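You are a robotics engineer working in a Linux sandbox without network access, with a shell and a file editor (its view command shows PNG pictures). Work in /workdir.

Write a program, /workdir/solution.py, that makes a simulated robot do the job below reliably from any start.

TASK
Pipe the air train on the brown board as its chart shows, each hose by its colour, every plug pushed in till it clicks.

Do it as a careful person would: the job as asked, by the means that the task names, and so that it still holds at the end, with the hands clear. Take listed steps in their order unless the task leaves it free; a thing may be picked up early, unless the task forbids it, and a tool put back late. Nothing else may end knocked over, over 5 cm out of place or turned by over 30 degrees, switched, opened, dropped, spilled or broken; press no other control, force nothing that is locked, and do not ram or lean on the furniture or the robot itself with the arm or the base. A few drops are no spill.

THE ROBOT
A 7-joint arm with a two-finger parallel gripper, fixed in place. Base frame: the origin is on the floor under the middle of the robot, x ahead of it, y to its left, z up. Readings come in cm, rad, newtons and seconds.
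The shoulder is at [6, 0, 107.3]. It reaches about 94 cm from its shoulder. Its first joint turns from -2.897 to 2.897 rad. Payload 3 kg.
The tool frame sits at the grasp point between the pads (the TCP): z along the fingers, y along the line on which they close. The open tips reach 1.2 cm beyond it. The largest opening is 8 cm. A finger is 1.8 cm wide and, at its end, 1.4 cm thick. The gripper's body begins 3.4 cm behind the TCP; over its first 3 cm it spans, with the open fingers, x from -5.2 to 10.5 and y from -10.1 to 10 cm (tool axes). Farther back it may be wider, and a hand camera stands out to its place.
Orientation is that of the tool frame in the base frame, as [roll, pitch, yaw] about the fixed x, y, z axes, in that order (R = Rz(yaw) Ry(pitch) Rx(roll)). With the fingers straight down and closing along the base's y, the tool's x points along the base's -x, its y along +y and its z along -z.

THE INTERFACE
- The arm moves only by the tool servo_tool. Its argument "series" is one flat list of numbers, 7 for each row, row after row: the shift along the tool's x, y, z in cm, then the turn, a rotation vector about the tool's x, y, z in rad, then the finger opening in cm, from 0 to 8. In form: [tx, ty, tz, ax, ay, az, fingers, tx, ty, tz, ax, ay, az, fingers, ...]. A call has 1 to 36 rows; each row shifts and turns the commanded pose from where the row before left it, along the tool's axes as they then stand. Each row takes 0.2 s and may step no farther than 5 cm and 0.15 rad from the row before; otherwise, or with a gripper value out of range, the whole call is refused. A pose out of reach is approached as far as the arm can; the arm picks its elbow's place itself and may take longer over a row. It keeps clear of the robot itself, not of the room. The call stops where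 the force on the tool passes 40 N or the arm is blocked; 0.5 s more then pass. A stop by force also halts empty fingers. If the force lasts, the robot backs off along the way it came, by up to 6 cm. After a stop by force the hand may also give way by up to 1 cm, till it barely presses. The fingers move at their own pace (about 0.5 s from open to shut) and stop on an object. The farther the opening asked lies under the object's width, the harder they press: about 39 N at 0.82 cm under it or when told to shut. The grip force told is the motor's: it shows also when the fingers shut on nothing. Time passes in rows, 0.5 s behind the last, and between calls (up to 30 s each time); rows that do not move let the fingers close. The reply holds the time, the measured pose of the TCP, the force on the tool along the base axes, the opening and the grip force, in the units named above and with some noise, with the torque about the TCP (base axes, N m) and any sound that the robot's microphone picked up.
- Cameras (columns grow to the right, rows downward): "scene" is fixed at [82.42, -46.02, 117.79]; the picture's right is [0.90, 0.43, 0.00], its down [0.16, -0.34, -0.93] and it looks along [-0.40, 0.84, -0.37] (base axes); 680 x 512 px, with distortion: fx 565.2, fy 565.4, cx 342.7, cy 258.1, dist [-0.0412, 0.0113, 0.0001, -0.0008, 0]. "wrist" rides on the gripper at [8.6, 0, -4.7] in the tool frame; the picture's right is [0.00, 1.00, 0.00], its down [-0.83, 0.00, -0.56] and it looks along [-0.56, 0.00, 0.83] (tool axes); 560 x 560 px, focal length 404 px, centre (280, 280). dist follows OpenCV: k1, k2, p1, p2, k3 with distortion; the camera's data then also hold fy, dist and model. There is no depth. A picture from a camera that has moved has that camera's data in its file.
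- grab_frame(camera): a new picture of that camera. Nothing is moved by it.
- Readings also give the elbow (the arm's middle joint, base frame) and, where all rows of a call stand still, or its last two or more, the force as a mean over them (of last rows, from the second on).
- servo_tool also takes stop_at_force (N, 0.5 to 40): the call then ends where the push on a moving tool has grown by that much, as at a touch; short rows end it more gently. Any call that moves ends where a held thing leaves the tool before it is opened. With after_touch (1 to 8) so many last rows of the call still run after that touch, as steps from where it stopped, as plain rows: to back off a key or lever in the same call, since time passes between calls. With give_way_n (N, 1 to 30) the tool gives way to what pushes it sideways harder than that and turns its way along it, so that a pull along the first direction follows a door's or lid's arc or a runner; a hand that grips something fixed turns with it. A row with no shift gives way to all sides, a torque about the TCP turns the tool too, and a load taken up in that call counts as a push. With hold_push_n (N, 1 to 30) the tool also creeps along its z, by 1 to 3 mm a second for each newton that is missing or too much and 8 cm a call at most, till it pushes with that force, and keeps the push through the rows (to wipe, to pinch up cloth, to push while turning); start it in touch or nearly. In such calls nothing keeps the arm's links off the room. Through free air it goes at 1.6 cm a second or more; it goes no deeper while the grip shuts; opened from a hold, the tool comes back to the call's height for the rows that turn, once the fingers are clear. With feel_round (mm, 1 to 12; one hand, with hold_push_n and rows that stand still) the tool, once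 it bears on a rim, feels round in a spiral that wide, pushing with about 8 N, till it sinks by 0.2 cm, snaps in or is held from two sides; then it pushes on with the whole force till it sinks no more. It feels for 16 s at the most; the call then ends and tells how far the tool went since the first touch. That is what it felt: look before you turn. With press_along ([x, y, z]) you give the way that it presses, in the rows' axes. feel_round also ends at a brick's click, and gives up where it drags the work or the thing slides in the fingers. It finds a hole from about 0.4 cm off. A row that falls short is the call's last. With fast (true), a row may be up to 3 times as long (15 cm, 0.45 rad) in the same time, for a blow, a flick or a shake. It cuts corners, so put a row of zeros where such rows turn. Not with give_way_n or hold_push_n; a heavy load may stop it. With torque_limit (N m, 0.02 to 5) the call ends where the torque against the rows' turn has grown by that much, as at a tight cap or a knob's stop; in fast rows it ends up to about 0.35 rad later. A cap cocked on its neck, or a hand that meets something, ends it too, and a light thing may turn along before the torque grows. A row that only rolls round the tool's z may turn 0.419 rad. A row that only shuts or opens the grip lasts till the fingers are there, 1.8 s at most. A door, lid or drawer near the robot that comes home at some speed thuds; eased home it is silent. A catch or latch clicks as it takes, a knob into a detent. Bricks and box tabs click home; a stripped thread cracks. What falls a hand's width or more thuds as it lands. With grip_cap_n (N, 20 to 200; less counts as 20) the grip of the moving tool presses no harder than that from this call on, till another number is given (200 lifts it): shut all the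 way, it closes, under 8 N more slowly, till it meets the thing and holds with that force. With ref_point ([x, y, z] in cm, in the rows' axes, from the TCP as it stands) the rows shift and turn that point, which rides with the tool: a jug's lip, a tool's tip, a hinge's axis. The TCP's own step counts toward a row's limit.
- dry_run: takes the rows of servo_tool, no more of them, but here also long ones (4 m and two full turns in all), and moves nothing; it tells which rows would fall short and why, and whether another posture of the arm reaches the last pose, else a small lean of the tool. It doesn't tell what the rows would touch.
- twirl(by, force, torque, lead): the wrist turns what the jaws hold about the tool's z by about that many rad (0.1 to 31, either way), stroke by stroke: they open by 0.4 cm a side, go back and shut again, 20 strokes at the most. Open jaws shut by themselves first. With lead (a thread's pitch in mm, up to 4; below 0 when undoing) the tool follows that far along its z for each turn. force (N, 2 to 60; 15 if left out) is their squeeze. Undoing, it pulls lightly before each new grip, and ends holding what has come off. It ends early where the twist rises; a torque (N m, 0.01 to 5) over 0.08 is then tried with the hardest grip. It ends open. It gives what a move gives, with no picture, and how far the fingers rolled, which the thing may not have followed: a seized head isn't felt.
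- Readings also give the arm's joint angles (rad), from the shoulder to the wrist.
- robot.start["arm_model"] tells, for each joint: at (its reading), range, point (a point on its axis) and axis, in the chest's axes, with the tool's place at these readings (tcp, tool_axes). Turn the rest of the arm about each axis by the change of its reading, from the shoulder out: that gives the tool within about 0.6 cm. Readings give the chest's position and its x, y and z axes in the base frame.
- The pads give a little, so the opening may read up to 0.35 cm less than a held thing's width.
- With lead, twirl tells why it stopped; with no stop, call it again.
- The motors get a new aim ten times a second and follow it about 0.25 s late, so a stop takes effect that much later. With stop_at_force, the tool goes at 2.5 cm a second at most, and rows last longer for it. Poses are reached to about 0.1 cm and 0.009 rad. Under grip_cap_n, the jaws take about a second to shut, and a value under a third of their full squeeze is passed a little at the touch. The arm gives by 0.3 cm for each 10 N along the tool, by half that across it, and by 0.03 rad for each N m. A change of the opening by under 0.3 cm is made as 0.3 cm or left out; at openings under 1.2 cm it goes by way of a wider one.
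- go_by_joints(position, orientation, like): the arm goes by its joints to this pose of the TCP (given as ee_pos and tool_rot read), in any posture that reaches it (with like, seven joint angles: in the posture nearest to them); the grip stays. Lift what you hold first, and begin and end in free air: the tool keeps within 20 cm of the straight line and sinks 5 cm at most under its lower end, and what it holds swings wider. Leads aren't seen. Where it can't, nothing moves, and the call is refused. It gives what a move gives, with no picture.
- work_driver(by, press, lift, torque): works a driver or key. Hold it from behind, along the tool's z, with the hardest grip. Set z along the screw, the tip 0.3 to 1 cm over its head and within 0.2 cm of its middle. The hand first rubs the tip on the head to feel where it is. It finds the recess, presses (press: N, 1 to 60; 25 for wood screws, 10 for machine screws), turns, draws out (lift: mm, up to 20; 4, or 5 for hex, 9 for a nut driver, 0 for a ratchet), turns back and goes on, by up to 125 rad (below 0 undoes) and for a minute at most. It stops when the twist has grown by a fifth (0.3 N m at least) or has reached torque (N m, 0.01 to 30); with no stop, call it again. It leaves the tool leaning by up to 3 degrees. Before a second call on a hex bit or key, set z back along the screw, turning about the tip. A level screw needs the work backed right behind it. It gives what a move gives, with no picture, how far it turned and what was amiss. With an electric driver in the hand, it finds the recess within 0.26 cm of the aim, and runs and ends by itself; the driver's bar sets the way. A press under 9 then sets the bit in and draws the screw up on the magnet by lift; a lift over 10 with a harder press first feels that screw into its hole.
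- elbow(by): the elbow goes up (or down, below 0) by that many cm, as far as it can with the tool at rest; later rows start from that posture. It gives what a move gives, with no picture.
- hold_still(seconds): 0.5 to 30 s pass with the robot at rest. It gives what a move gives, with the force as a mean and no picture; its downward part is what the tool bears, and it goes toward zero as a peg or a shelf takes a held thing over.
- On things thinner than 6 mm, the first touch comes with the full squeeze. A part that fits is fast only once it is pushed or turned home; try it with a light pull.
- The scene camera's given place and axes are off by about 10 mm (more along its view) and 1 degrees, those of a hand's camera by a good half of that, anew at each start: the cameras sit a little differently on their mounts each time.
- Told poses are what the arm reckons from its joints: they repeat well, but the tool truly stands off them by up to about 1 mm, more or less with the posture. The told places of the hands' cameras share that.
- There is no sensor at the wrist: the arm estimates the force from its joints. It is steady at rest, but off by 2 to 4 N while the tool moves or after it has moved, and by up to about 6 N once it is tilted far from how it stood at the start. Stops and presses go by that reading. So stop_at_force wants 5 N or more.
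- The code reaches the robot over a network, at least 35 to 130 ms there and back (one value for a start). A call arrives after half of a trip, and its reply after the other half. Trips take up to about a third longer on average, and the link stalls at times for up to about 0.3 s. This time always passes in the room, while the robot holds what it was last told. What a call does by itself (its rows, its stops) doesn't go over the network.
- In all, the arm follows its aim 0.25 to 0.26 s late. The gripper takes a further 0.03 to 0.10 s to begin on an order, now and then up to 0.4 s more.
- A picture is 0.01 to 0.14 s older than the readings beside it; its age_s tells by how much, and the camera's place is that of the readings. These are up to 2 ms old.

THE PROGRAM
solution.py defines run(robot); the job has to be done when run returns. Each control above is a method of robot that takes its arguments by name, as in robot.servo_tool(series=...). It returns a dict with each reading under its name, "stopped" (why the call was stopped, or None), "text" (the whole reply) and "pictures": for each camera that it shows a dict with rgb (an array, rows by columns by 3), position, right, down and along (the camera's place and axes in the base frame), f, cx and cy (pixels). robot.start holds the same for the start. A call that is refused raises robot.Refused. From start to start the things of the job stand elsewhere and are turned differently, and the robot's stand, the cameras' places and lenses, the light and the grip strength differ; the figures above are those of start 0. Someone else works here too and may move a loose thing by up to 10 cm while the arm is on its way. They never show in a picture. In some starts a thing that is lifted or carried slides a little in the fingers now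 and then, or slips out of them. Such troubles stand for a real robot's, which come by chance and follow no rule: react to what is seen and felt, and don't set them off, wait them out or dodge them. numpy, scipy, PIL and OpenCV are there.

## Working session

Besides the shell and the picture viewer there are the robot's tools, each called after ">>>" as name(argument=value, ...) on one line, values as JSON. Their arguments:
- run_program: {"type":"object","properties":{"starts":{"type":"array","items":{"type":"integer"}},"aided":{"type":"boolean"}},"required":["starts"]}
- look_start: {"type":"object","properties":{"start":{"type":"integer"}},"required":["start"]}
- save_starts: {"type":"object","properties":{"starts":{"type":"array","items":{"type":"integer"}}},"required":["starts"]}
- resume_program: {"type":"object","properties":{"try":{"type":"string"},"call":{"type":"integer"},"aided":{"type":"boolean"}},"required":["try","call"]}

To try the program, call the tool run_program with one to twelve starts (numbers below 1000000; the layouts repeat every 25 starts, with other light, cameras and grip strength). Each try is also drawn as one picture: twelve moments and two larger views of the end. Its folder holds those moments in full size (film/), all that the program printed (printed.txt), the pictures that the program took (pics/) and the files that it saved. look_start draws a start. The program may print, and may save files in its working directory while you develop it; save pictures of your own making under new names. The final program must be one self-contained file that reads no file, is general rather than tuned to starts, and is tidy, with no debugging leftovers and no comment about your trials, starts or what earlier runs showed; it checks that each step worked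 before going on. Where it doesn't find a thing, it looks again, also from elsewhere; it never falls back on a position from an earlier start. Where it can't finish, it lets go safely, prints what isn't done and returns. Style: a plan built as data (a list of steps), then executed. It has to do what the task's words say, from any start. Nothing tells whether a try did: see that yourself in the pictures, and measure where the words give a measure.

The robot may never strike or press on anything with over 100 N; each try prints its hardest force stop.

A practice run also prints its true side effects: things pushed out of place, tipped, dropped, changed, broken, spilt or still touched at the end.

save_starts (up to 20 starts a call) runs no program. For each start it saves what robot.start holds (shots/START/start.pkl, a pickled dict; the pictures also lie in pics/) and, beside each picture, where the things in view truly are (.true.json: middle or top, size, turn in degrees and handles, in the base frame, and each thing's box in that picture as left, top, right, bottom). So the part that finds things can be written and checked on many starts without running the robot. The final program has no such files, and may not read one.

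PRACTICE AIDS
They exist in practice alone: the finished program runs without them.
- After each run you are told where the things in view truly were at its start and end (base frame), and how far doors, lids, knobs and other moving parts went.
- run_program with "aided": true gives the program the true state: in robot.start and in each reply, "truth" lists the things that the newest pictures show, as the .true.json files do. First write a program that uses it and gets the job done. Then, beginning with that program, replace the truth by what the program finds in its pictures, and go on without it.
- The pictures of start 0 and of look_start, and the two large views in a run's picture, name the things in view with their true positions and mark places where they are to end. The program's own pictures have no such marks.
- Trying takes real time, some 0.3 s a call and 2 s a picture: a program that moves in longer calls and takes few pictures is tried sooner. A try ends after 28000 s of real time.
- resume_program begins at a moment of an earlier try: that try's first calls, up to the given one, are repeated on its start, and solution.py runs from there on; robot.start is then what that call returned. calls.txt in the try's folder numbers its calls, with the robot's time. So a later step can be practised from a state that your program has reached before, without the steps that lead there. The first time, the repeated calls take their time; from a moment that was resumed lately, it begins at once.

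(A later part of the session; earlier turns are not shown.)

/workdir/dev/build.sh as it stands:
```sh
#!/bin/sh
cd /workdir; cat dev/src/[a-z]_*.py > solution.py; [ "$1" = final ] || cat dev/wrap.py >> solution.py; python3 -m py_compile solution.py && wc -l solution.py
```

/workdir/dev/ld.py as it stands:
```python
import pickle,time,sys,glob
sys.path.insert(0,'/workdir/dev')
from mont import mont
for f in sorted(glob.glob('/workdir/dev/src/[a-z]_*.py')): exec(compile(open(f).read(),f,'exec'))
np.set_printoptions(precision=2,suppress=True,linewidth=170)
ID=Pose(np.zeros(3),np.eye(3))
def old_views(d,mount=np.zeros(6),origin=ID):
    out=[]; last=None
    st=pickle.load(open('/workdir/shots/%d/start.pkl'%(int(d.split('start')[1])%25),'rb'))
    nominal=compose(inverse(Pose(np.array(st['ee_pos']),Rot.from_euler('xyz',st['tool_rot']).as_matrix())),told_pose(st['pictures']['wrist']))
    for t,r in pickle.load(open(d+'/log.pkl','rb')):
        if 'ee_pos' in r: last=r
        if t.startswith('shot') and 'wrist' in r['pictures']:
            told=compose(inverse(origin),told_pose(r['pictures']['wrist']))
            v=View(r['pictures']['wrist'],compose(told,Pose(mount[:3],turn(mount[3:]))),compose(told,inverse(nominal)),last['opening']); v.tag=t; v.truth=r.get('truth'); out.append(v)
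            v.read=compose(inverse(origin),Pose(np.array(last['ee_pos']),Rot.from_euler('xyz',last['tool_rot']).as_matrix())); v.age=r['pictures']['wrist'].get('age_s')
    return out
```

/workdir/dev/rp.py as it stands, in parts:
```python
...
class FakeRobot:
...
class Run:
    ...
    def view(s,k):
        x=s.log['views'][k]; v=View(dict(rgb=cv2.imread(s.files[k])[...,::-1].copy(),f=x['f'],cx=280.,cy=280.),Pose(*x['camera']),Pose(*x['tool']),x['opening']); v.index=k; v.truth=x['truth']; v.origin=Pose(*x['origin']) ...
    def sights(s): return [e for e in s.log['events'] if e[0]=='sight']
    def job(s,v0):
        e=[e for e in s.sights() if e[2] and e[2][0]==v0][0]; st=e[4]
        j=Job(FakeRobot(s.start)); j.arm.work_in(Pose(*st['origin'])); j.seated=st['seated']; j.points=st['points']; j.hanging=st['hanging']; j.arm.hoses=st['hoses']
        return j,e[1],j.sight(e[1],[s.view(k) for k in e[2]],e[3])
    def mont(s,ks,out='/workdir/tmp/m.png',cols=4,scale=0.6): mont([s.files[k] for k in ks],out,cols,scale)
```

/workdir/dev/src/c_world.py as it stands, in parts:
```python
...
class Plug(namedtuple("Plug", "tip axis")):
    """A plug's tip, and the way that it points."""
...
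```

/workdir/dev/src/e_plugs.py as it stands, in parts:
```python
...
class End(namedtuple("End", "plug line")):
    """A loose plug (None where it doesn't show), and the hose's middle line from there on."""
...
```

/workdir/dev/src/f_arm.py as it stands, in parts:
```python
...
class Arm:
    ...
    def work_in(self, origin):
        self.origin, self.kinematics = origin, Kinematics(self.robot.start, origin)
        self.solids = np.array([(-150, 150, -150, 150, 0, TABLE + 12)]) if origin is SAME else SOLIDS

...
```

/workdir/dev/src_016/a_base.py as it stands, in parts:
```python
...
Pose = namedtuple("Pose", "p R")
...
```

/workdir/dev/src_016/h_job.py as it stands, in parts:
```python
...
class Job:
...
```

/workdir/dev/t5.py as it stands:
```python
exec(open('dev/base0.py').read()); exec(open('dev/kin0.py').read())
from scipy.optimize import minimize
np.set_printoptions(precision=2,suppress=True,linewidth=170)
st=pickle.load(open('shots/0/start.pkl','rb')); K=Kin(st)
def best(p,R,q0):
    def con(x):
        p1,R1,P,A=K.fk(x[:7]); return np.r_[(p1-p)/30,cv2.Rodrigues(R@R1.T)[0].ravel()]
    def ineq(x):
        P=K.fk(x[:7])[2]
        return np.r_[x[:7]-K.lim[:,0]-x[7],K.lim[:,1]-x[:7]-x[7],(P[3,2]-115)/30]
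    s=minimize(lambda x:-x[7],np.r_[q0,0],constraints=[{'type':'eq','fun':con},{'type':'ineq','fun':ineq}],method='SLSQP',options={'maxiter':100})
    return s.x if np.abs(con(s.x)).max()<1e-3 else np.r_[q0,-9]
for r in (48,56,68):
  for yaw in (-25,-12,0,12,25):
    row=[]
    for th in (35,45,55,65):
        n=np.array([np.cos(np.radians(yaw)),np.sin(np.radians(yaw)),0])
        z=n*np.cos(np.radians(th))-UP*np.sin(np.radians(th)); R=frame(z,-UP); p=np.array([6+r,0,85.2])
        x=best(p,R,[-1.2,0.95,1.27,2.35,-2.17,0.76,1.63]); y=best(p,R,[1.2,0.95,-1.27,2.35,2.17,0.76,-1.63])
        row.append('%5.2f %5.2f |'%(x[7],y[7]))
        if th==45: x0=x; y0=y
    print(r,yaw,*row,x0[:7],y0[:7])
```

```bash
cd /workdir && cat dev/src/i_choose.py dev/src/j_work.py
```

```text
# ---------------------------------------------------------------- choosing how to take and where to put

# A place to take a hose by, and how far along the hose it is from the plug that is wanted.
Handle = namedtuple("Handle", "point axis radius arc")


class Planner(Watcher):
    def placements(self, colour, held, side):
        """Sockets and headings for the held plug that leave the hand room, each with a cost, the best first."""
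        free, obstacles, options = self.free_sockets(colour), self.obstacles(), []
        hand = np.vstack([PALM, finger_points(2.0)])
        for socket, yaw in product(free, np.radians(np.arange(-50, 51, 10))):
            room = gap(placed(hand, *upright(held, yaw, seat(socket).tip)), obstacles).min()
            cost = abs(yaw) * 1.5 + 40 * max(0.0, 0.1 - room)
            if len(free) == 2:
                cost += hanging_cost(socket, free[1 - free.index(socket)], yaw, side)
            options.append((cost, socket, yaw))
        return sorted(options)

    def placement(self, colour, held, side):
        for _, socket, yaw in self.placements(colour, held, side):
            if all(self.arm.postures(upright(held, yaw, SOCKETS[socket] + shift)) for shift in ([0, 0, -1], [0, -8, 2])):
                return socket, yaw
        raise Trouble(f"the arm can't reach a socket of the {colour} hose")

    def onward_cost(self, colour, end):
        """How much worse it is to seat this end first than the other one."""
        if self.anchor(colour) is not None or not end.plug:
            return 0.0
        this, other = (self.placements(colour, HELD, side)[0][0] for side in (end.side, -end.side))
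        return max(0.0, this - other)

    def choose_grasp(self, colour, leeway):
        """The best slanted grasp on a loose plug: its end, the skew of the jaws and the grasp; or None."""
        obstacles, balls, options = self.obstacles(), balls_of(sum(self.ends.values(), [])), []
        for end in self.ends[colour]:
            if not end.plug or (onward := self.onward_cost(colour, end)) > leeway:
                continue
            around = apart_from(balls, end.plug.at(2.4), end.plug.axis)
            for (way, cost), skew, slant, opening in product(
                    ways_onto(end.plug.axis), (0, 8, -8, 16, -16), (45, 49, 39, 53), (3.4, 2.4)):
                cost += onward + abs(skew) / 6 + abs(slant - 45) / 6 + 0.6 * (opening < 3)
                if opening > 2.2 + 0.03 * abs(skew):
                    options.append((cost, end, around, way, skew, np.radians(slant), opening))
        best = None
        for cost, end, around, way, skew, slant, opening in sorted(options, key=lambda option: option[0]):
            if best and cost > best[0]:
                break
            grasp = plug_grasp(skewed(end.plug, way, skew), way, slant, opening)
            if not self.arm.kinematics.may_reach(grasp.pose) or (room := grasp.room(obstacles)) < 0.25:
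                continue
            clutter = grasp.clutter(around)
            cost += 4 * clutter + 3 * max(0.0, 0.9 - room)
            if clutter < 0.5 and (not best or cost < best[0]) and self.reaches(grasp):
                best = cost, end, skew, grasp
        return best and best[1:]

    def reaches(self, grasp):
        return bool(self.arm.postures(grasp.pose) and self.arm.postures(grasp.before))

    def suits(self, plug):
        """Whether a plug that lay about so could be grasped slantwise, with some leeway."""
        level = Plug(np.r_[plug.tip[:2], 0.72], unit(plug.axis * [1, 1, 0]))
        grasps = [plug_grasp(skewed(level, UP, skew), -UP) for skew in (0, -20, 20)]
        return (all(self.arm.kinematics.may_reach(grasp.before, 3.5) for grasp in grasps)
                and grasps[0].room(SOLIDS[:-1]) > 1.4 and all(self.arm.postures(grasp.pose) for grasp in grasps))

    def handles(self, colour, wanted):
        """Places to take the hose by, each with a cost."""
        loose, flat, out = self.anchor(colour) is None, lies_flat(self.ends[colour]), []
        for end in self.ends[colour]:
            if end.plug:
                arc = -2 if end is wanted else HOSE_LENGTH + 2
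                out.append((3.0 * (not flat) + 4.0 * (arc > 0), Handle(end.plug.at(2.7), end.plug.axis, 0.72, arc)))
        first = 0 if wanted.plug or not loose else max(0, HOSE_LENGTH - len(wanted.line)) // 2
        for k in range(2, min(len(wanted.line) - 2, HOSE_LENGTH if loose else 13)):
            point, axis, arc = wanted.line[k], unit(wanted.line[k - 1] - wanted.line[k + 1]), first + k
            if point[2] < 1.0:
                point, axis = np.r_[point[:2], HOSE_RADIUS], unit(axis * [1, 1, 0])
            near_plug, near_middle = 1.5 + arc / 4 + 3 * (loose and not flat), 2 + abs(arc - HOSE_LENGTH / 2) / 2
            out.append((min(near_plug, near_middle, 6), Handle(point, axis, HOSE_RADIUS, arc)))
        return [(cost, handle) for cost, handle in out if handle.point[2] > 0]

    def handle_grasps(self, colour, wanted, tried):
        """Grasps on the hose or a plug by which it can be moved, the best first."""
        obstacles, balls, queue = self.obstacles(), balls_of(sum(self.ends.values(), [])), []
        for (cost, handle), skew, slant, camera in product(
                self.handles(colour, wanted), (0, 20, -20), np.radians([0, 25, -25, 48, -48]), (1, -1)):
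            cost += abs(slant) * 2 + abs(skew) / 12 + 2 * sum(np.linalg.norm(handle.point - x) < 2.5 for x in tried)
            way = ways_onto(handle.axis)[0][0]
            depth = 1.2 * np.cos(slant) + 0.9 * abs(np.sin(slant)) - min(0.8, handle.point[2] - 0.06)
            queue.append((cost, len(queue), False, handle, (turn(way * np.radians(skew)) @ handle.axis, way, slant, depth,
                                                           2 * handle.radius + 1.3 + 0.03 * abs(skew), camera)))
        heapq.heapify(queue)
        while queue:
            cost, rank, checked, handle, grasp = heapq.heappop(queue)
            if checked:
                if self.reaches(grasp):
                    yield handle, grasp
                continue
            grasp = grasp_at(handle.point, *grasp)
            if self.arm.kinematics.may_reach(grasp.before) and grasp.room(obstacles) > 0.5:
                cost += 5 * grasp.clutter(apart_from(balls, handle.point, handle.axis))
                heapq.heappush(queue, (cost, rank, True, handle, grasp))

    def level_moves(self, colour, points, heavy, pivot):
        """Turns about pivot and shifts that leave the points on free table, the heavy ones well inside its edge."""
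        rest = balls_of(sum((ends for other, ends in self.ends.items() if other != colour), []))
        rest = cKDTree(np.vstack([rest[:, :2], [999, 999]]))
        shifts, anchor, options = lattice((-45, 45, -33, 15, 0, 0), 1.5), self.anchor(colour), []
        for angle in np.radians(np.arange(-180, 180, 12)):
            moved = (pivot + shifts[:, None] + (points - pivot) @ turn(UP * angle).T) * [1, 1, 0]
            inland = np.min([moved[..., 0] - TABLE_TOP[0], TABLE_TOP[1] - moved[..., 0], moved[..., 1] - TABLE_TOP[2]], 0)
            fine = (gap(moved, [BOARD, CHART_STAND]).min(1) > 1.0) & (inland > 0.5 + 3.0 * heavy).all(1)
            if anchor is not None:
                fine &= np.abs(np.linalg.norm(pivot + shifts - anchor, axis=1) - 19) < 6
            crowding = np.maximum(0, 3.5 - rest.query(moved[fine, :, :2], distance_upper_bound=4)[0]) * (1 + 3 * heavy)
            costs = np.linalg.norm(moved[fine] - points * [1, 1, 0], axis=2).mean(1) + 3 * abs(angle) + 8 * crowding.mean(1)
            costs += 4 * np.maximum(0, 6 - inland[fine][:, heavy].min(1, initial=6)) / 2.5
            options += [(cost, angle, shift) for cost, shift in zip(costs, shifts[fine])]
        return [option[1:] for option in sorted(options, key=lambda option: option[0])]

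    def ways_over_table(self, colour, wanted, handle, grasp):
        """For a hose that lies flat: key poses that slide it, or lift it and lay it down, where it suits."""
        ends = self.ends[colour]
        plugs = [end.plug.at(back) for end in ends if end.plug for back in (1.0, 3.0)]
        line = wanted.line[:HOSE_LENGTH if self.anchor(colour) is None else 8:3]
        points = np.vstack([*plugs, line])
        plug = wanted.plug or Plug(wanted.line[0], unit(wanted.line[0] - wanted.line[2]))
        for angle, shift in self.level_moves(colour, points, np.arange(len(points)) < len(plugs), handle.point):
            motion = sliding(handle.point, angle, shift)
            if np.linalg.norm(plug.moved(motion).tip - plug.tip) < 2.5 or not self.suits(plug.moved(motion)):
                continue
            goal = compose(motion, grasp.pose)
            if abs(handle.arc - HOSE_LENGTH / 2) < 10 and self.anchor(colour) is None:
                trail = 0.6 * motion.R @ (wanted.line[[0, -1]].mean(0) - handle.point) * [1, 1, 0]
                height = (HOSE_LENGTH / 2 + abs(handle.arc - HOSE_LENGTH / 2) + 5) * UP
                yield [Pose(grasp.pose.p + height, grasp.pose.R), Pose(goal.p + trail + height, goal.R),
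                       Pose(goal.p + 2 * UP, goal.R), goal]
                continue
            motions = [sliding(handle.point, angle * share, shift * share) for share in np.linspace(0, 1, 5)]
            if min(gap(placed(points * [1, 1, 0], *x), BOARD).min() for x in motions[2:]) > -0.1:
                yield [Pose(x.p + SLIDE_HEIGHT * UP, x.R) for x in (compose(x, grasp.pose) for x in motions)] + [goal]

    def ways_to_table(self, colour, handle, grasp):
        """For a loose hose that lies draped: key poses that lift it off and lay it down on a wide free place."""
        height = HOSE_LENGTH / 2 + abs(handle.arc - HOSE_LENGTH / 2) + 5
        disc = np.array([handle.point + radius * heading(yaw) for radius in (5, 11) for yaw in np.arange(8) * np.pi / 4])
        moves = [shift for angle, shift in self.level_moves(colour, disc, np.ones(16, bool), handle.point) if abs(angle) < 0.01]
        top = Pose(np.r_[grasp.pose.p[:2], height + 11], grasp.pose.R)
        for shift, yaw in product(moves[:40:4], np.arange(4) * np.pi / 2):
            goal = Pose(np.r_[(handle.point + shift)[:2], 2.0], frame(-UP, heading(yaw)))
            yield [top, Pose(goal.p + (height + 9) * UP, goal.R), Pose(goal.p + 3 * UP, goal.R), goal]

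    def ways_to_front(self, colour, wanted, handle, grasp):
        """For a hose that is fast at one end: key poses that bring its other plug to stand before the board."""
        anchor, (s, d, z) = self.anchor(colour), wanted.plug.tip if wanted.plug else (0, 9, 9)
        toward = np.sign(SOCKETS[self.free_sockets(colour)[0]][0] - anchor[0])
        length, offset = handle.arc + SLEEVE_END, grasp.pose.p - handle.point
        height = length + 12.5 if z > 6.5 or d > 1.7 else handle.point[2] + 2
        for aside in (4, 6.5, 1.5):
            goal = np.array([anchor[0] + toward * aside, -7.0, length + 0.3])
            keys = [np.r_[handle.point[:2], height], np.r_[handle.point[0], -9, height], goal + 2 * UP, goal]
            yield [Pose(key + offset, grasp.pose.R) for key in keys]

    def choose_move(self, colour, tried):
        """A handle, a grasp on it, and the key poses that take the hose to a better place."""
        ends = self.ends[colour]
        wanted = min(ends, key=lambda end: self.onward_cost(colour, end) + 0.05 * np.linalg.norm(end.line[0] - self.arm.kinematics.shoulder))
        for handle, grasp in islice(self.handle_grasps(colour, wanted, tried), 8):
            if lies_flat(ends):
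                ways = self.ways_over_table(colour, wanted, handle, grasp)
            elif self.anchor(colour) is None:
                ways = self.ways_to_table(colour, handle, grasp)
            else:
                ways = self.ways_to_front(colour, wanted, handle, grasp)
            for way in islice(ways, 25):
                if all(Grasp(pose, -UP, grasp.opening).room(SOLIDS) > 0.4 and self.arm.postures(pose) for pose in way[::-1]):
                    return handle, grasp, way
        raise Trouble(f"the hand can't bring the {colour} hose to a better place")


# ---------------------------------------------------------------- handling

SLIDE_HEIGHT = 4.0
# Where a held plug's tip waits, from its socket.
WAITING = np.array([0.0, -8.5, 2.5])
# Tilts of a plug that sticks in its socket, in degrees: about the jaws' line and across it.
ROCKING = [(3, 0), (-3, 0), (0, 2.5), (0, -2.5), (6, 0), (-6, 0), (9, 0), (-9, 0)]


class Job(Planner):
    way_back = ()

    def reach_for(self, grasp, onward):
        """Brings the open hand before a grasp, in the posture from which it best goes on through those poses."""
        arm = self.arm
        lasts = arm.postures(onward[-1])[:4]
        if not lasts:
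            raise NoWay("the arm can't reach where the hose is to go")
        arm.grip(grasp.opening)
        postures = sorted(arm.postures(grasp.before), key=lambda q: arm.paths(q, [grasp.before, *onward], lasts)[0][1])
        for posture in postures:
            with suppress(NoWay):
                return arm.travel(grasp.before, postures=[posture])
        raise NoWay("the arm can't get to the hose")

    def close_on(self, grasp, least, most):
        arm = self.arm
        arm.line([Pose(grasp.pose.p - 1.5 * grasp.way, grasp.pose.R)], stop_at_force=12)
        arm.line([grasp.pose], step=0.3, stop_at_force=12)
        if np.linalg.norm(arm.pose.p - grasp.pose.p) > 0.45:
            raise Trouble("the open hand stopped short of its grasp")
        arm.grip(0.0)
        if not least < arm.width < most:
            raise Trouble(f"the fingers closed to {arm.width:.2f} cm")

    def let_go(self, opening, way):
        """Opens the fingers and draws the hand back."""
        self.arm.grip(opening)
        self.way_back = ()
        self.arm.line([Pose(self.arm.pose.p - 6 * way, self.arm.pose.R)], step=1.0)

    def move_hose(self, colour, tried):
        """Brings a hose whose plugs can't be grasped slantwise to a better place."""
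        arm = self.arm
        handle, grasp, way = self.choose_move(colour, tried)
        tried.append(handle.point)
        self.reach_for(grasp, way[:-1])
        if misfit([arm.view()], colour, handle.point[None])[0] > 0.6:
            raise Trouble(f"the {colour} hose is no longer where it was")
        self.close_on(grasp, 0.25, 2 * handle.radius + 0.4)
        self.way_back = (way[0], grasp.pose)
        arm.travel(way[-2], [way[:-2]], arch=colour)
        arm.line([Pose(way[-1].p + 0.1 * UP, way[-1].R)], step=0.5, stop_at_force=10)
        self.ends[colour] = [end.moved(compose(way[-1], inverse(grasp.pose))) for end in self.ends[colour]]
        self.let_go(grasp.opening, unit(way[-1].R[:, 2] - UP * (way[-1].p[2] < 3)))

    def carry_way(self, grasp, plug, goal):
        """Key poses that take a grasped plug upright, clear of the units, toward the goal."""
        hangs = plug.axis[2] < -0.7
        first = Pose(grasp.pose.p + (1.7 * UP if hangs else -4 * grasp.way), grasp.pose.R)
        facing = grasp.way if hangs else -plug.axis
        s, d, z = first.p
        front = -8.5 if hangs else -13.0
        if BOARD[0] - 12 < s < BOARD[1] + 12 or d < front:
            d = np.clip(d, -15.0, front)
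        R = upright(plug.moved(inverse(grasp.pose)), np.arctan2(-facing[0], facing[1]), UP).R
        out = [Pose(np.array([s, d, z]), first.R)] * int(hangs)
        return [first, *out, Pose(np.array([s, d, max(goal.p[2], z)]), R), Pose(np.r_[goal.p[0], min(goal.p[1], front), goal.p[2]], goal.R)]

    def in_hand(self, colour, view, expected):
        """The held plug in the tool's axes. Along the line of sight, only a large change is believed."""
        to_tool = inverse(view.tool)

        def prior(plug):
            plug = plug.moved(to_tool)
            return [plug.at(2.6)[1] / 0.4, *(plug.axis - expected.axis) / 0.03]

        guess = expected.moved(view.tool)
        tips = guess.tip + np.outer(np.linspace(-1.5, 2.0, 36), guess.axis)
        guess = Plug(tips[likeness([view], colour, tips, np.tile(guess.axis, (36, 1))).argmax()], guess.axis)
        plug, _ = fit_plug([view], colour, guess, prior)
        held, ray = plug.moved(to_tool), unit(plug.tip - view.camera.p) @ view.tool.R
        if likeness([view], colour, *plug) < 0.55 or not 2.85 < held.tip @ held.axis < 4.5:
            raise Trouble(f"the {colour} plug doesn't sit right in the fingers")
        deeper = (held.tip - expected.tip) @ ray
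        if abs(deeper) < 0.7:
            held = Plug(held.tip - deeper * ray, unit([expected.axis[0], held.axis[1] / 2, expected.axis[2]]))
        return held

    def side_seen(self, colour, view, held, expected):
        """On which side of the hand the hose's other plug hangs."""
        tip, right = held.moved(view.tool).tip, -view.tool.R[:, 1]
        scores = {}
        for side in (-1, 1):
            tips = tip + lattice((3, 9, -2, 2, -8.5, -3), 0.4) @ np.array([side * right, np.cross(UP, right), UP])
            scores[side] = likeness([view], colour, tips, np.tile(-UP, (len(tips), 1))).max()
        return -expected if scores[-expected] > max(0.7, scores[expected] + 0.1) else expected

    def take(self, colour):
        """Takes a loose plug and holds it upright before its socket. Returns how it is held, and where it goes."""
        arm, tried = self.arm, []
        views = self.locate(colour)
        while not (choice := self.choose_grasp(colour, 2.5 + 3 * len(tried))):
            if len(tried) == 3:
                raise Trouble(f"no plug of the {colour} hose can be grasped")
            self.move_hose(colour, tried)
            views = self.locate(colour)
        end, skew, grasp = choice
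        side = end.side if self.anchor(colour) is None else 0
        socket, yaw = self.placement(colour, HELD, side)
        plug = skewed(end.plug, grasp.way, skew)
        held = plug.moved(inverse(grasp.pose))
        goal = upright(held, yaw, SOCKETS[socket] + WAITING)
        self.reach_for(grasp, self.carry_way(grasp, plug, goal) + [goal])
        view = arm.view()
        if likeness([view], colour, *end.plug) < 0.55:
            raise Trouble(f"the {colour} plug is no longer where it was")
        plug = skewed(fit_plug(views + [view], colour, end.plug)[0], grasp.way, skew)
        grasp = plug_grasp(plug, grasp.way, np.arcsin(held.axis[2]), grasp.opening)
        self.close_on(grasp, 1.2, 1.7)
        held = self.in_hand(colour, arm.view(), plug.moved(inverse(arm.pose)))
        way = self.carry_way(grasp, plug, goal)
        self.way_back = (*way[-2::-1], Pose(grasp.pose.p + 0.3 * UP, grasp.pose.R))
        arm.line(way[:1], step=1.0)
        arm.travel(goal, [way[1:]], load=held.at(np.array([0.0, 2.0])), arch=colour)
        view = arm.view()
        held = self.in_hand(colour, view, held)
        if side and self.side_seen(colour, view, held, side) != side:
            side = -side
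            socket, yaw = self.placement(colour, held, side)
            goal = upright(held, yaw, SOCKETS[socket] + WAITING)
            arm.travel(goal, [[Pose(x.p - [0, 4, 0], x.R) for x in (arm.pose, goal)]], arch=colour)
        return held, socket, yaw, side

    def push_home(self, colour, held, socket, yaw):
        """Brings the pin over the hole, finds it, and pushes till the plug clicks."""
        arm, face = self.arm, SOCKETS[socket]

        def depth():
            return face[2] - held.moved(arm.pose).tip[2]

        def press(rows, force, **options):
            arm.servo(rows, hold_push_n=force, press_along=(-UP @ arm.pose.R).tolist(), **options)
            if arm.width < 1.1:
                raise Trouble(f"the {colour} plug left the fingers")
            return arm.heard("snap")

        if not arm.line([upright(held, yaw, face + shift) for shift in ([0, -4, 1.5], [0, 0, 1.2])], step=1.0):
            raise Trouble(f"the way to {socket} was blocked ({arm.reading['stopped']})")
        held = self.in_hand(colour, arm.view(), held)
        for _ in range(2):
            arm.line([upright(held, yaw, face + 0.3 * UP)], step=0.5)
        arm.line([upright(held, yaw, face - 0.7 * UP)], step=0.12, stop_at_force=8)
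        clicked = False
        for wide in (4, 9):
            if depth() < 0.25:
                clicked = press([np.zeros(6)] * 4, 12, feel_round=wide)
                arm.line([upright(held, yaw, held.moved(arm.pose).tip)])
        if depth() < 0.25:
            raise Trouble(f"the pin doesn't find the hole of {socket}")
        clicked, tilt = clicked or press([np.zeros(6)] * 6, 24), np.zeros(3)
        for pitch, roll in ROCKING:
            if clicked:
                break
            rock = np.radians(pitch * np.array([0, 1, 0]) + roll * np.cross(held.axis, [0, 1, 0])) - tilt
            count, tilt = int(np.ceil(np.linalg.norm(rock) / 0.012)), tilt + rock
            clicked = press([np.r_[0, 0, 0, rock / count]] * count + [np.zeros(6)] * 2, 28, ref_point=held.at(0.6).tolist())
        if not clicked:
            raise Trouble(f"the {colour} plug doesn't click in {socket}")

    def plug_in(self, colour):
        """Takes one loose plug of the hose and seats it."""
        held, socket, yaw, side = self.take(colour)
        self.push_home(colour, held, socket, yaw)
        self.seated.add(socket)
        self.ends[colour] = []
        self.hanging.pop(colour, None)
        feet = [SOCKETS[name] for name in CHART[colour] if name in self.seated] + [self.anchor(colour)]
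        if side:
            self.hanging[colour] = hanging_place(socket, yaw, side)
            feet.append(self.hanging[colour])
        low, high = np.min(feet, axis=0), np.max(feet, axis=0)
        self.arm.arches[colour] = (low[0] - 1.5, high[0] + 1.5, low[1] - 2.5, 2.5, 0, high[2] + 18)
        self.let_go(2.1, heading(yaw) - 0.4 * UP)
        print(f"{colour} plug clicked into {socket}")

    def pipe(self, colour):
        while self.free_sockets(colour):
            self.plug_in(colour)

    def inspect(self, colour):
        """Looks at the hose's plugs, and seats any that has come out."""
        self.pipe(colour)
        middle = np.mean([SOCKETS[socket] for socket in CHART[colour]], axis=0)
        self.confirm(colour, self.look_round(middle + 2 * UP, FROM_FRONT, 30))

    def recover(self):
        """After a trouble: puts back what the hand still holds, and clears the hand."""
        arm = self.arm
        if self.way_back and arm.width > 0.25:
            with suppress(Trouble):
                if arm.pose.p[2] > 9 and gap(arm.pose.p * [1, 1, 0], BOARD) < 0.1:
                    arm.line([Pose(arm.pose.p + shift, arm.pose.R) for shift in ([0, 0, 2.5], [0, -9, 3])], step=0.7)
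                arm.travel(self.way_back[-2], [self.way_back[:-2]], arch="any")
                arm.line(self.way_back[-1:], step=0.7, stop_at_force=10)
        if arm.opening < 8:
            self.let_go(min(8.0, max(arm.opening, arm.width + 1.2)), arm.pose.R[:, 2])

    def park(self):
        self.arm.grip(8.0)
        self.arm.travel(Pose(np.array([18, -22, 34.0]), frame(-UP, -heading(0))))


# ---------------------------------------------------------------- the plan

Step = namedtuple("Step", "name action arguments tries")


def execute(job, plan):
    """Runs the steps in order, each till it works or its tries are used up. Returns those that never worked."""
    failed = []
    for step in plan:
        for _ in range(step.tries):
            try:
                step.action(job, *step.arguments)
                break
            except Trouble as trouble:
                print(f"{step.name}: {trouble}")
                job.recover()
        else:
            failed.append(step)
    return failed


def run(robot):
    job = Job(robot)
    survey = [Step("find the board", Job.find_board, (), 2),
              Step("measure the board", Job.measure_board, (), 2),
              Step("find the hoses", Job.find_hoses, (), 2)]
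    if not any(execute(job, [step]) for step in survey):
        order = job.order()
        execute(job, [*(Step(f"pipe the {colour} hose", Job.pipe, (colour,), 5) for colour in order),
                      *(Step(f"check the {colour} hose", Job.inspect, (colour,), 3) for colour in order),
                      Step("draw the hand clear", Job.park, (), 2)])
    missing = [f"{colour} in {socket}" for colour in CHART for socket in job.free_sockets(colour)]
    print("not done: " + ", ".join(missing) if missing else "all nine plugs are in")
```

```bash
cd /workdir && cat dev/wrap.py dev/rp.py tmp/t5.py dev/mont.py dev/exp.sh
```

```text
# ======== development wrapper (not part of the final program)
import pickle as _pk, time as _tm, traceback as _tb, builtins as _bi
np.set_printoptions(precision=2, suppress=True, linewidth=200)
_LOG = {'views': [], 'events': []}
_OUT = open('dbg.txt', 'w')
_S = {}
def dbg(*a):
    _bi.print('[%4.0f #%d v%d]' % (_S['arm'].reading['clock'] if 'arm' in _S else 0, _S.get('n', 0), len(_LOG['views'])), *a, file=_OUT); _OUT.flush()
def print(*a):
    dbg('>>', *a); _S.setdefault('said', []).append(' '.join(map(str, a)))
class _Spy:
    def __init__(s, r): s._r = r; s.start = r.start; s.Refused = r.Refused
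    def __getattr__(s, name):
        f = getattr(s._r, name)
        def g(**kw):
            _S['n'] = _S.get('n', 0) + 1
            try: rep = f(**kw)
            except s.Refused as e: dbg('   refused', name, str(e)[:100]); raise
            if rep.get('truth'): _S['truth'] = rep['truth']
            h = [l for l in rep['text'].split('\n') if l.startswith('heard')]
            st = rep.get('stopped') or ''
            if (h and h != ['heard: snap']) or (st and 'sank and bears' not in st and not ('as much as was asked' in st and _S.get('ins'))): dbg('   !', name, h, st[:110], rep.get('force'), 'w', rep.get('opening'))
            return rep
        return g
def _wrap(cls, name, after, before=None):
    f = getattr(cls, name)
    def g(self, *a, **k):
        if before: before(self, a)
        t = _tm.process_time(); r = f(self, *a, **k); after(self, r, a, _tm.process_time() - t); return r
    setattr(cls, name, g)
def _tr(colour):
    o = _S['arm'].origin
    return [(o.R.T @ (np.array(t['centre']) - o.p)).round(1).tolist() for t in _S.get('truth', []) if t['name'] == colour + ' hose plug']
def _state(job): return dict(seated=set(job.seated), ends={c: [(e.plug and tuple(e.plug), e.line) for e in es] for c, es in job.ends.items()}, hanging=dict(job.hanging), arches=dict(job.arm.arches), under=set(job.under), origin=tuple(job.arm.origin), mount=tuple(job.arm.mount), offsets=[tuple(x) for x in job.arm.camera_offsets[-5:]], n=_S.get('n'), v=len(_LOG['views']), q=job.arm.joints, opening=job.arm.opening, reading={k: job.arm.reading[k] for k in ('ee_pos', 'tool_rot', 'joint angles', 'opening')})
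def _v(s, v, a, t):
    _S['arm'] = s; v.index = len(_LOG['views']); _LOG['views'].append(dict(camera=tuple(v.camera), tool=tuple(v.tool), opening=v.opening, origin=tuple(s.origin), truth=_S.get('truth'), f=v.focal))
_wrap(Arm, 'view', _v)
_wrap(Job, 'measure_board', lambda s, r, a, t: dbg('board', s.arm.origin.p, 'shoulder', s.arm.kinematics.shoulder, 'mount', s.arm.mount.p))
def _e(e): return (e.plug and (e.plug.at(2.4).round(1).tolist(), e.plug.axis.round(2).tolist()), len(e.line), e.side)
def _sg(s, r, a, t): _LOG['events'].append(('sight', a[0], [v.index for v in a[1]], a[2], _state(s)))
_wrap(Job, 'sight', _sg)
def _lo(s, r, a, t):
    _LOG['events'].append(('located', a[0], [v.index for v in r], _state(s)))
    es = s.ends[a[0]]; tr = _tr(a[0])
    err = [round(float(min([np.linalg.norm(e.plug.at(2.4) - x) for x in tr], default=-1)), 1) for e in es if e.plug]
    dbg('located', a[0], [v.index for v in r], *map(_e, es), 'err', err, *(['truth', tr] if len(err) < len(s.free_sockets(a[0])) or max(err) > 0.35 else []))
_wrap(Job, 'locate', _lo, lambda s, a: _LOG['events'].append(('locate', a[0], _state(s))))
_wrap(Job, 'find_hoses', lambda s, r, a, t: dbg('survey', {c: [(bool(e.plug), len(e.line)) for e in es] for c, es in s.ends.items()}, s.under))
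_wrap(Job, 'choose_grasp', lambda s, r, a, t: r and dbg(' grasp', r[0].plug.at(2.4), 'way', r[2].way, 'skew', r[1], 'slant %.0f' % np.degrees(np.arcsin(r[0].plug.axis @ r[2].pose.R[:, 2])), r[2].opening, 'room %.1f' % r[2].room(s.obstacles()), '%.0fs' % t))
_wrap(Job, 'choose_move', lambda s, r, a, t: dbg(' MOVE arc', r[0].arc, r[0].point, 'z', r[1].pose.R[:, 2], 'by', r[2][-1].p - r[1].pose.p, 'turn %.0f' % np.degrees(Rot.from_matrix(r[2][-1].R @ r[1].pose.R.T).as_rotvec()[2]), 'top %.0f' % max(x.p[2] for x in r[2]), '%.0fs' % t))
def _ih(s, r, a, t):
    _LOG['events'].append(('held', a[0], a[1].index, tuple(a[2]), tuple(r)))
    d = r.tip - a[2].tip
    if np.linalg.norm(d) > 0.2: dbg('   held', r.tip, 'change', d, 'th %.1f' % np.degrees(np.arctan2(r.axis[2], r.axis[0])), 'w', s.arm.width)
_wrap(Job, 'in_hand', _ih)
def _tk(s, r, a, t): _S['ins'] = r; _S['tips'] = []
_wrap(Job, 'take', _tk)
def _sv(s, r, a, t):
    if _S.get('ins') and s.opening == 0:
        held = Plug(*[e for e in _LOG['events'] if e[0] == 'held'][-1][4]); p = held.moved(s.pose); x = p.tip - SOCKETS[_S['ins'][1]]
        if x[2] < 0.15: _S['tips'].append(x)
    elif s.opening and _S.get('ins'):
        r = _S['ins']; T = _S['tips']; _S['ins'] = None
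        dbg('  into', r[1], 'yaw %.0f' % np.degrees(r[2]), 'side', r[3], 'depths', np.array([-x[2] for x in T]), 'off', T and np.array([T[-1] @ heading(r[2] - np.pi / 2), T[-1] @ heading(r[2])]))
_wrap(Arm, 'servo', _sv)
def _st(s, r, a, t):
    if r is not True and r is not np.True_ and (r is not None or len(s.seated) == 9): dbg('   stands?', a[0], a[1], r, [v.index for v in a[2]])
_wrap(Job, 'stands', _st)
_run = run
def run(robot):
    _LOG['start'] = {k: v for k, v in robot.start.items() if k not in ('pictures', 'truth')}
    try: _run(_Spy(robot))
    except Exception: dbg(_tb.format_exc()); _S.setdefault('said', []).append('CRASH ' + _tb.format_exc()[-300:])
    _pk.dump(_LOG, open('log.pkl', 'wb'))
    _bi.print(' | '.join(x for x in _S.get('said', []) if 'clicked into' not in x)[-300:])
# replay helper: R=Run('runs/016_start0'); R.view(k); job,seen=R.job(event_index)
exec(open('/workdir/dev/ld2.py').read())
import os
class FakeRobot:
    class Refused(Exception): pass
    def __init__(s,start): s.start=start
class Run:
    def __init__(s,d):
        if not d.startswith('/'): d='/workdir/runs/'+d.replace('runs/','')
        s.d=d; s.log=pickle.load(open(d+'/log.pkl','rb')); s.files=sorted([f for f in glob.glob(d+'/pics/*_wrist.png') if not os.path.basename(f).startswith('000')],key=lambda f:int(os.path.basename(f).split('_')[0]))
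        s.start=s.log.get('start') or pickle.load(open('/workdir/shots/%d/start.pkl'%(int(d.split('start')[1])%25),'rb'))
    def view(s,k):
        x=s.log['views'][k]; v=View(dict(rgb=cv2.imread(s.files[k])[...,::-1].copy(),f=x['f'],cx=280.,cy=280.),Pose(*x['camera']),Pose(*x['tool']),x['opening']); v.index=k; v.truth=x['truth']; v.origin=Pose(*x['origin']); return v
    def sights(s): return [e for e in s.log['events'] if e[0]=='sight']
    def job(s,v0):
        e=[e for e in s.sights() if e[2] and e[2][0]==v0][0]; st=e[4]
        j=Job(FakeRobot(s.start)); j.arm.work_in(Pose(*st['origin'])); j.seated=st['seated']; j.points=st['points']; j.hanging=st['hanging']; j.arm.hoses=st['hoses']
        return j,e[1],j.sight(e[1],[s.view(k) for k in e[2]],e[3])
    def mont(s,ks,out='/workdir/tmp/m.png',cols=4,scale=0.6): mont([s.files[k] for k in ks],out,cols,scale)
exec(open('/workdir/dev/rp.py').read())
L=pickle.load(open('/workdir/tmp/layouts.pkl','rb'))
for k,(o,H) in L.items():
    j=Job(FakeRobot(pickle.load(open('/workdir/shots/%d/start.pkl'%k,'rb')))); j.arm.work_in(Pose(*o))
    j.ends={c:[End(p and Plug(*p),l) for p,l in es] if c!='black' else [] for c,es in H.items()}
    print('start',k,j.arm.kinematics.shoulder)
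    for c in ['red','yellow','green','blue']:
        t=time.time(); r=j.choose_grasp(c,2.5); t1=time.time()-t
        if k==0: print('      ',[(s,[(round(x[0],1),x[1],round(np.degrees(x[2]))) for x in j.placements(c,HELD,s)[:2]]) for s in (1,-1)])
        if r: print('  ',c,'grasp',r[0].plug.at(2.4),'side',r[0].side,'skew',r[1],'way',r[2].way,'slant %.0f'%np.degrees(np.arcsin(r[0].plug.axis @ r[2].pose.R[:, 2])),r[2].opening,'%.1fs'%t1)
        else:
            try:
                t=time.time(); r=j.choose_move(c,[]); print('  ',c,'MOVE arc', r[0].arc, r[0].point, 'z', r[1].pose.R[:, 2], 'by', r[2][-1].p - r[1].pose.p, 'turn %.0f' % np.degrees(Rot.from_matrix(r[2][-1].R @ r[1].pose.R.T).as_rotvec()[2]),'%.1f+%.1fs'%(t1,time.time()-t))
            except Trouble as e: print('  ',c,e,time.time()-t)
        j.seated|=set(CHART[c]); j.ends[c]=[]
import sys, cv2, numpy as np
def mont(ims, out, cols=3, scale=1.0):
    ims=[cv2.imread(i) if isinstance(i,str) else i for i in ims]
    ims=[cv2.resize(i,None,fx=scale,fy=scale,interpolation=cv2.INTER_AREA if scale<1 else cv2.INTER_CUBIC) for i in ims]
    H=max(i.shape[0] for i in ims); W=max(i.shape[1] for i in ims)
    rows=(len(ims)+cols-1)//cols
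    m=np.zeros((rows*H,cols*W,3),np.uint8)
    for k,i in enumerate(ims): m[k//cols*H:k//cols*H+i.shape[0],k%cols*W:k%cols*W+i.shape[1]]=i
    cv2.imwrite(out,m)
if __name__=='__main__':
    ims=[]
    for f in sys.argv[4:]:
        i=cv2.imread(f); cv2.putText(i,f.split('/')[-1][:-4],(5,20),0,0.6,(255,0,255),2); ims.append(i)
    mont(ims,sys.argv[1],int(sys.argv[2]),float(sys.argv[3]))
#!/bin/bash
# builds solution.py = sources + experiment file (which redefines run) + wrapper
cd /workdir; cat dev/src/[a-z]_*.py "$1" dev/wrap.py > solution.py; python3 -m py_compile solution.py
```

```bash
cd /workdir && python3 - <<'E'
s=open('dev/rp.py').read()
a=s.index("    def job(s,v0):"); b=s.index("    def mont(s")
s=s[:a]+'''    def mk(s,st):
        j=Job(FakeRobot(s.start)); j.arm.work_in(Pose(*st['origin'])); j.seated=set(st['seated']); j.hanging=dict(st['hanging']); j.arm.arches=dict(st['arches']); j.under=st['under']
        j.ends={c:[End(p and Plug(*p),l) for p,l in es] for c,es in st['ends'].items()}
        j.arm.mount=Pose(*st['mount']); j.arm.reading=dict(s.start,**st['reading']); j.arm.opening=st['opening']
        return j
    def located(s,v0):
        "job as after the locate whose first view is v0"
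        e=[e for e in s.log['events'] if e[0]=='located' and e[2] and e[2][0]==v0][0]
        return s.mk(e[3]),e[1],[s.view(k) for k in e[2]]
    def sighted(s,v0):
        e=[e for e in s.sights() if e[2] and e[2][0]==v0][0]
        return s.mk(e[4]),e[1],[s.view(k) for k in e[2]],e[3]
'''+s[b:]
open('dev/rp.py','w').write(s)
E
cat dev/ld2.py; dev/build.sh
```

```text
exec(open('/workdir/dev/ld.py').read())
def draw(v,plugs,size=None):
    im=np.ascontiguousarray(v.rgb[...,::-1]); k=1
    if size:
        c=np.clip(v.project(plugs[0].at(2.4))[0].astype(int)-size//2,0,560-size); k=400/size
        im=cv2.resize(im[c[1]:c[1]+size,c[0]:c[0]+size],(400,400),interpolation=cv2.INTER_CUBIC)
    else: c=np.zeros(2)
    for p in plugs:
        for x in v.project(outline(p,v)[0])[0]: cv2.circle(im,tuple((((x-c+0.5)*k-0.5)*8).astype(int).tolist()),6,(255,255,0),-1,cv2.LINE_AA,3)
    return im
def truth_plugs(v,origin,colour):
    return [origin.R.T@(np.array(t['centre'])-origin.p) for t in v.truth if t['name']==colour+' hose plug']
1618 solution.py
```

>>> run_program(starts=[0,2,3], aided=true)

```text
start 0: the program ran to its end; ended at 1021 s after 778 calls; force stops 0; side effects: none; picture: runs/018_start0/film.png
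truly, at the start (base frame, cm): blue air hose middle [80.5, 24.2, 74.5]; blue hose plug middle [71.1, 16.7, 74.8], turned 25.0 degrees; blue hose plug middle [69.5, 22.2, 74.7], turned -93.0 degrees; red air hose middle [25.3, 37.2, 74.4]; red hose plug middle [35.7, 31.5, 74.7], turned 43.0 degrees; red hose plug middle [32.0, 28.3, 74.7], turned 42.0 degrees; yellow air hose middle [50.7, 21.1, 74.4]; yellow hose plug middle [39.4, 24.6, 74.7], turned -125.0 degrees; yellow hose plug middle [42.4, 28.4, 74.7], turned -127.0 degrees; green air hose middle [73.0, 17.6, 75.2]; green hose plug middle [72.5, 6.1, 74.8], turned -1.0 degrees; green hose plug middle [68.9, 8.0, 74.9], turned -17.0 degrees; black air hose middle [23.8, 64.0, 76.9]; black hose plug middle [12.1, 59.5, 74.7], turned -55.0 degrees
truly, at the end (base frame, cm): blue air hose middle [39.4, 47.5, 96.2]; blue hose plug middle [44.0, 41.8, 86.1], turned 94.0 degrees; blue hose plug middle [35.2, 50.5, 84.6], turned 89.0 degrees; red air hose middle [23.6, 35.9, 74.4]; red hose plug middle [35.7, 34.7, 74.7], turned 69.0 degrees; red hose plug middle [32.1, 28.4, 74.7], turned 56.0 degrees; yellow air hose middle [51.4, 35.2, 96.0]; yellow hose plug middle [56.1, 29.6, 86.1], turned 93.0 degrees; yellow hose plug middle [47.4, 38.3, 84.1], turned 83.0 degrees; green air hose middle [55.7, 29.3, 94.8]; green hose plug middle [50.1, 35.6, 84.2], turned -132.0 degrees; green hose plug middle [60.9, 24.8, 84.1], turned -135.0 degrees; black air hose middle [34.0, 52.7, 92.7]; black hose plug middle [41.3, 44.4, 86.1], turned 46.0 degrees
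 the red hose: the arm finds no clear way to its next pose | check the red hose: the arm finds no clear way to its next pose | check the red hose: the arm finds no clear way to its next pose | check the red hose: the arm finds no clear way to its next pose | not done: red in FLOW OUT, red in FOAM IN

start 2: the program ran to its end; ended at 1333 s after 980 calls; force stops 0; side effects: none; picture: runs/018_start2/film.png
truly, at the start (base frame, cm): blue air hose middle [84.5, 12.9, 74.4]; blue hose plug middle [74.7, 6.1, 74.7], turned -93.0 degrees; blue hose plug middle [73.5, 10.9, 74.7], turned -73.0 degrees; red air hose middle [29.4, 37.3, 74.4]; red hose plug middle [39.1, 30.6, 74.7], turned 37.0 degrees; red hose plug middle [35.1, 27.8, 74.7], turned 36.0 degrees; yellow air hose middle [52.2, 18.8, 74.4]; yellow hose plug middle [40.6, 21.1, 74.7], turned -120.0 degrees; yellow hose plug middle [43.2, 25.2, 74.7], turned -121.0 degrees; green air hose middle [73.9, 7.6, 75.2]; green hose plug middle [69.1, -1.9, 74.7], turned -41.0 degrees; green hose plug middle [65.0, 0.5, 74.7], turned -28.0 degrees; black air hose middle [29.3, 58.9, 77.0]; black hose plug middle [15.4, 59.0, 74.7], turned -58.0 degrees
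truly, at the end (base frame, cm): blue air hose middle [46.2, 39.9, 96.2]; blue hose plug middle [51.0, 34.7, 86.1], turned 95.0 degrees; blue hose plug middle [42.3, 43.4, 84.6], turned 89.0 degrees; red air hose middle [52.7, 33.2, 95.2]; red hose plug middle [60.5, 25.2, 86.1], turned 41.0 degrees; red hose plug middle [45.0, 40.7, 84.6], turned -3.0 degrees; yellow air hose middle [58.7, 28.4, 95.9]; yellow hose plug middle [63.2, 22.5, 86.1], turned 94.0 degrees; yellow hose plug middle [54.5, 31.2, 84.2], turned 92.0 degrees; green air hose middle [64.6, 23.2, 94.2]; green hose plug middle [67.9, 17.8, 84.1], turned 96.0 degrees; green hose plug middle [57.2, 28.5, 84.2], turned 96.0 degrees; black air hose middle [28.0, 58.1, 77.0]; black hose plug middle [14.6, 55.6, 74.7], turned -37.0 degrees
way there; nothing moved) | check the black hose: a move was refused (it found no way there; nothing moved) | check the black hose: a move was refused (it found no way there; nothing moved) | draw the hand clear: a move was refused (it found no way there; nothing moved) | not done: black in DRYER IN

start 3: the program ran to its end; ended at 2019 s after 1420 calls; force stops 0; side effects: none; picture: runs/018_start3/film.png
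truly, at the start (base frame, cm): blue air hose middle [65.6, 38.8, 74.4]; blue hose plug middle [62.1, 27.5, 74.7], turned -35.0 degrees; blue hose plug middle [58.3, 30.4, 74.7], turned -37.0 degrees; red air hose middle [14.6, 56.4, 74.4]; red hose plug middle [25.5, 51.7, 74.7], turned 49.0 degrees; red hose plug middle [22.2, 48.2, 74.7], turned 48.0 degrees; yellow air hose middle [41.3, 31.8, 74.4]; yellow hose plug middle [31.4, 38.4, 74.7], turned -142.0 degrees; yellow hose plug middle [35.4, 41.2, 74.7], turned -143.0 degrees; green air hose middle [65.7, 25.7, 74.4]; green hose plug middle [59.7, 15.5, 74.7], turned -49.0 degrees; green hose plug middle [56.6, 19.3, 74.7], turned -50.0 degrees; black air hose middle [14.8, 77.1, 76.9]; black hose plug middle [2.7, 70.7, 74.7], turned -57.0 degrees
truly, at the end (base frame, cm): blue air hose middle [70.9, 29.4, 74.4]; blue hose plug middle [67.0, 18.1, 74.7], turned -24.0 degrees; blue hose plug middle [62.8, 21.7, 74.7], turned -42.0 degrees; red air hose middle [13.9, 55.0, 74.4]; red hose plug middle [25.7, 53.2, 74.7], turned 64.0 degrees; red hose plug middle [22.8, 48.1, 74.7], turned 64.0 degrees; yellow air hose middle [51.4, 44.1, 95.9]; yellow hose plug middle [53.7, 43.4, 83.7], turned -77.0 degrees; yellow hose plug middle [49.1, 43.8, 86.2], turned -82.0 degrees; green air hose middle [48.3, 44.7, 94.9]; green hose plug middle [53.8, 39.0, 84.1], turned 85.0 degrees; green hose plug middle [43.0, 49.8, 84.2], turned 87.0 degrees; black air hose middle [22.5, 63.3, 87.9]; black hose plug middle [34.2, 58.6, 86.1], turned 45.0 degrees
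 | check the blue hose: the arm finds no clear way to its next pose | check the blue hose: the arm finds no clear way to its next pose | check the blue hose: the arm finds no clear way to its next pose | not done: red in FLOW OUT, red in FOAM IN, yellow in TRAP IN, blue in DRYER OUT, blue in FLOW IN
```

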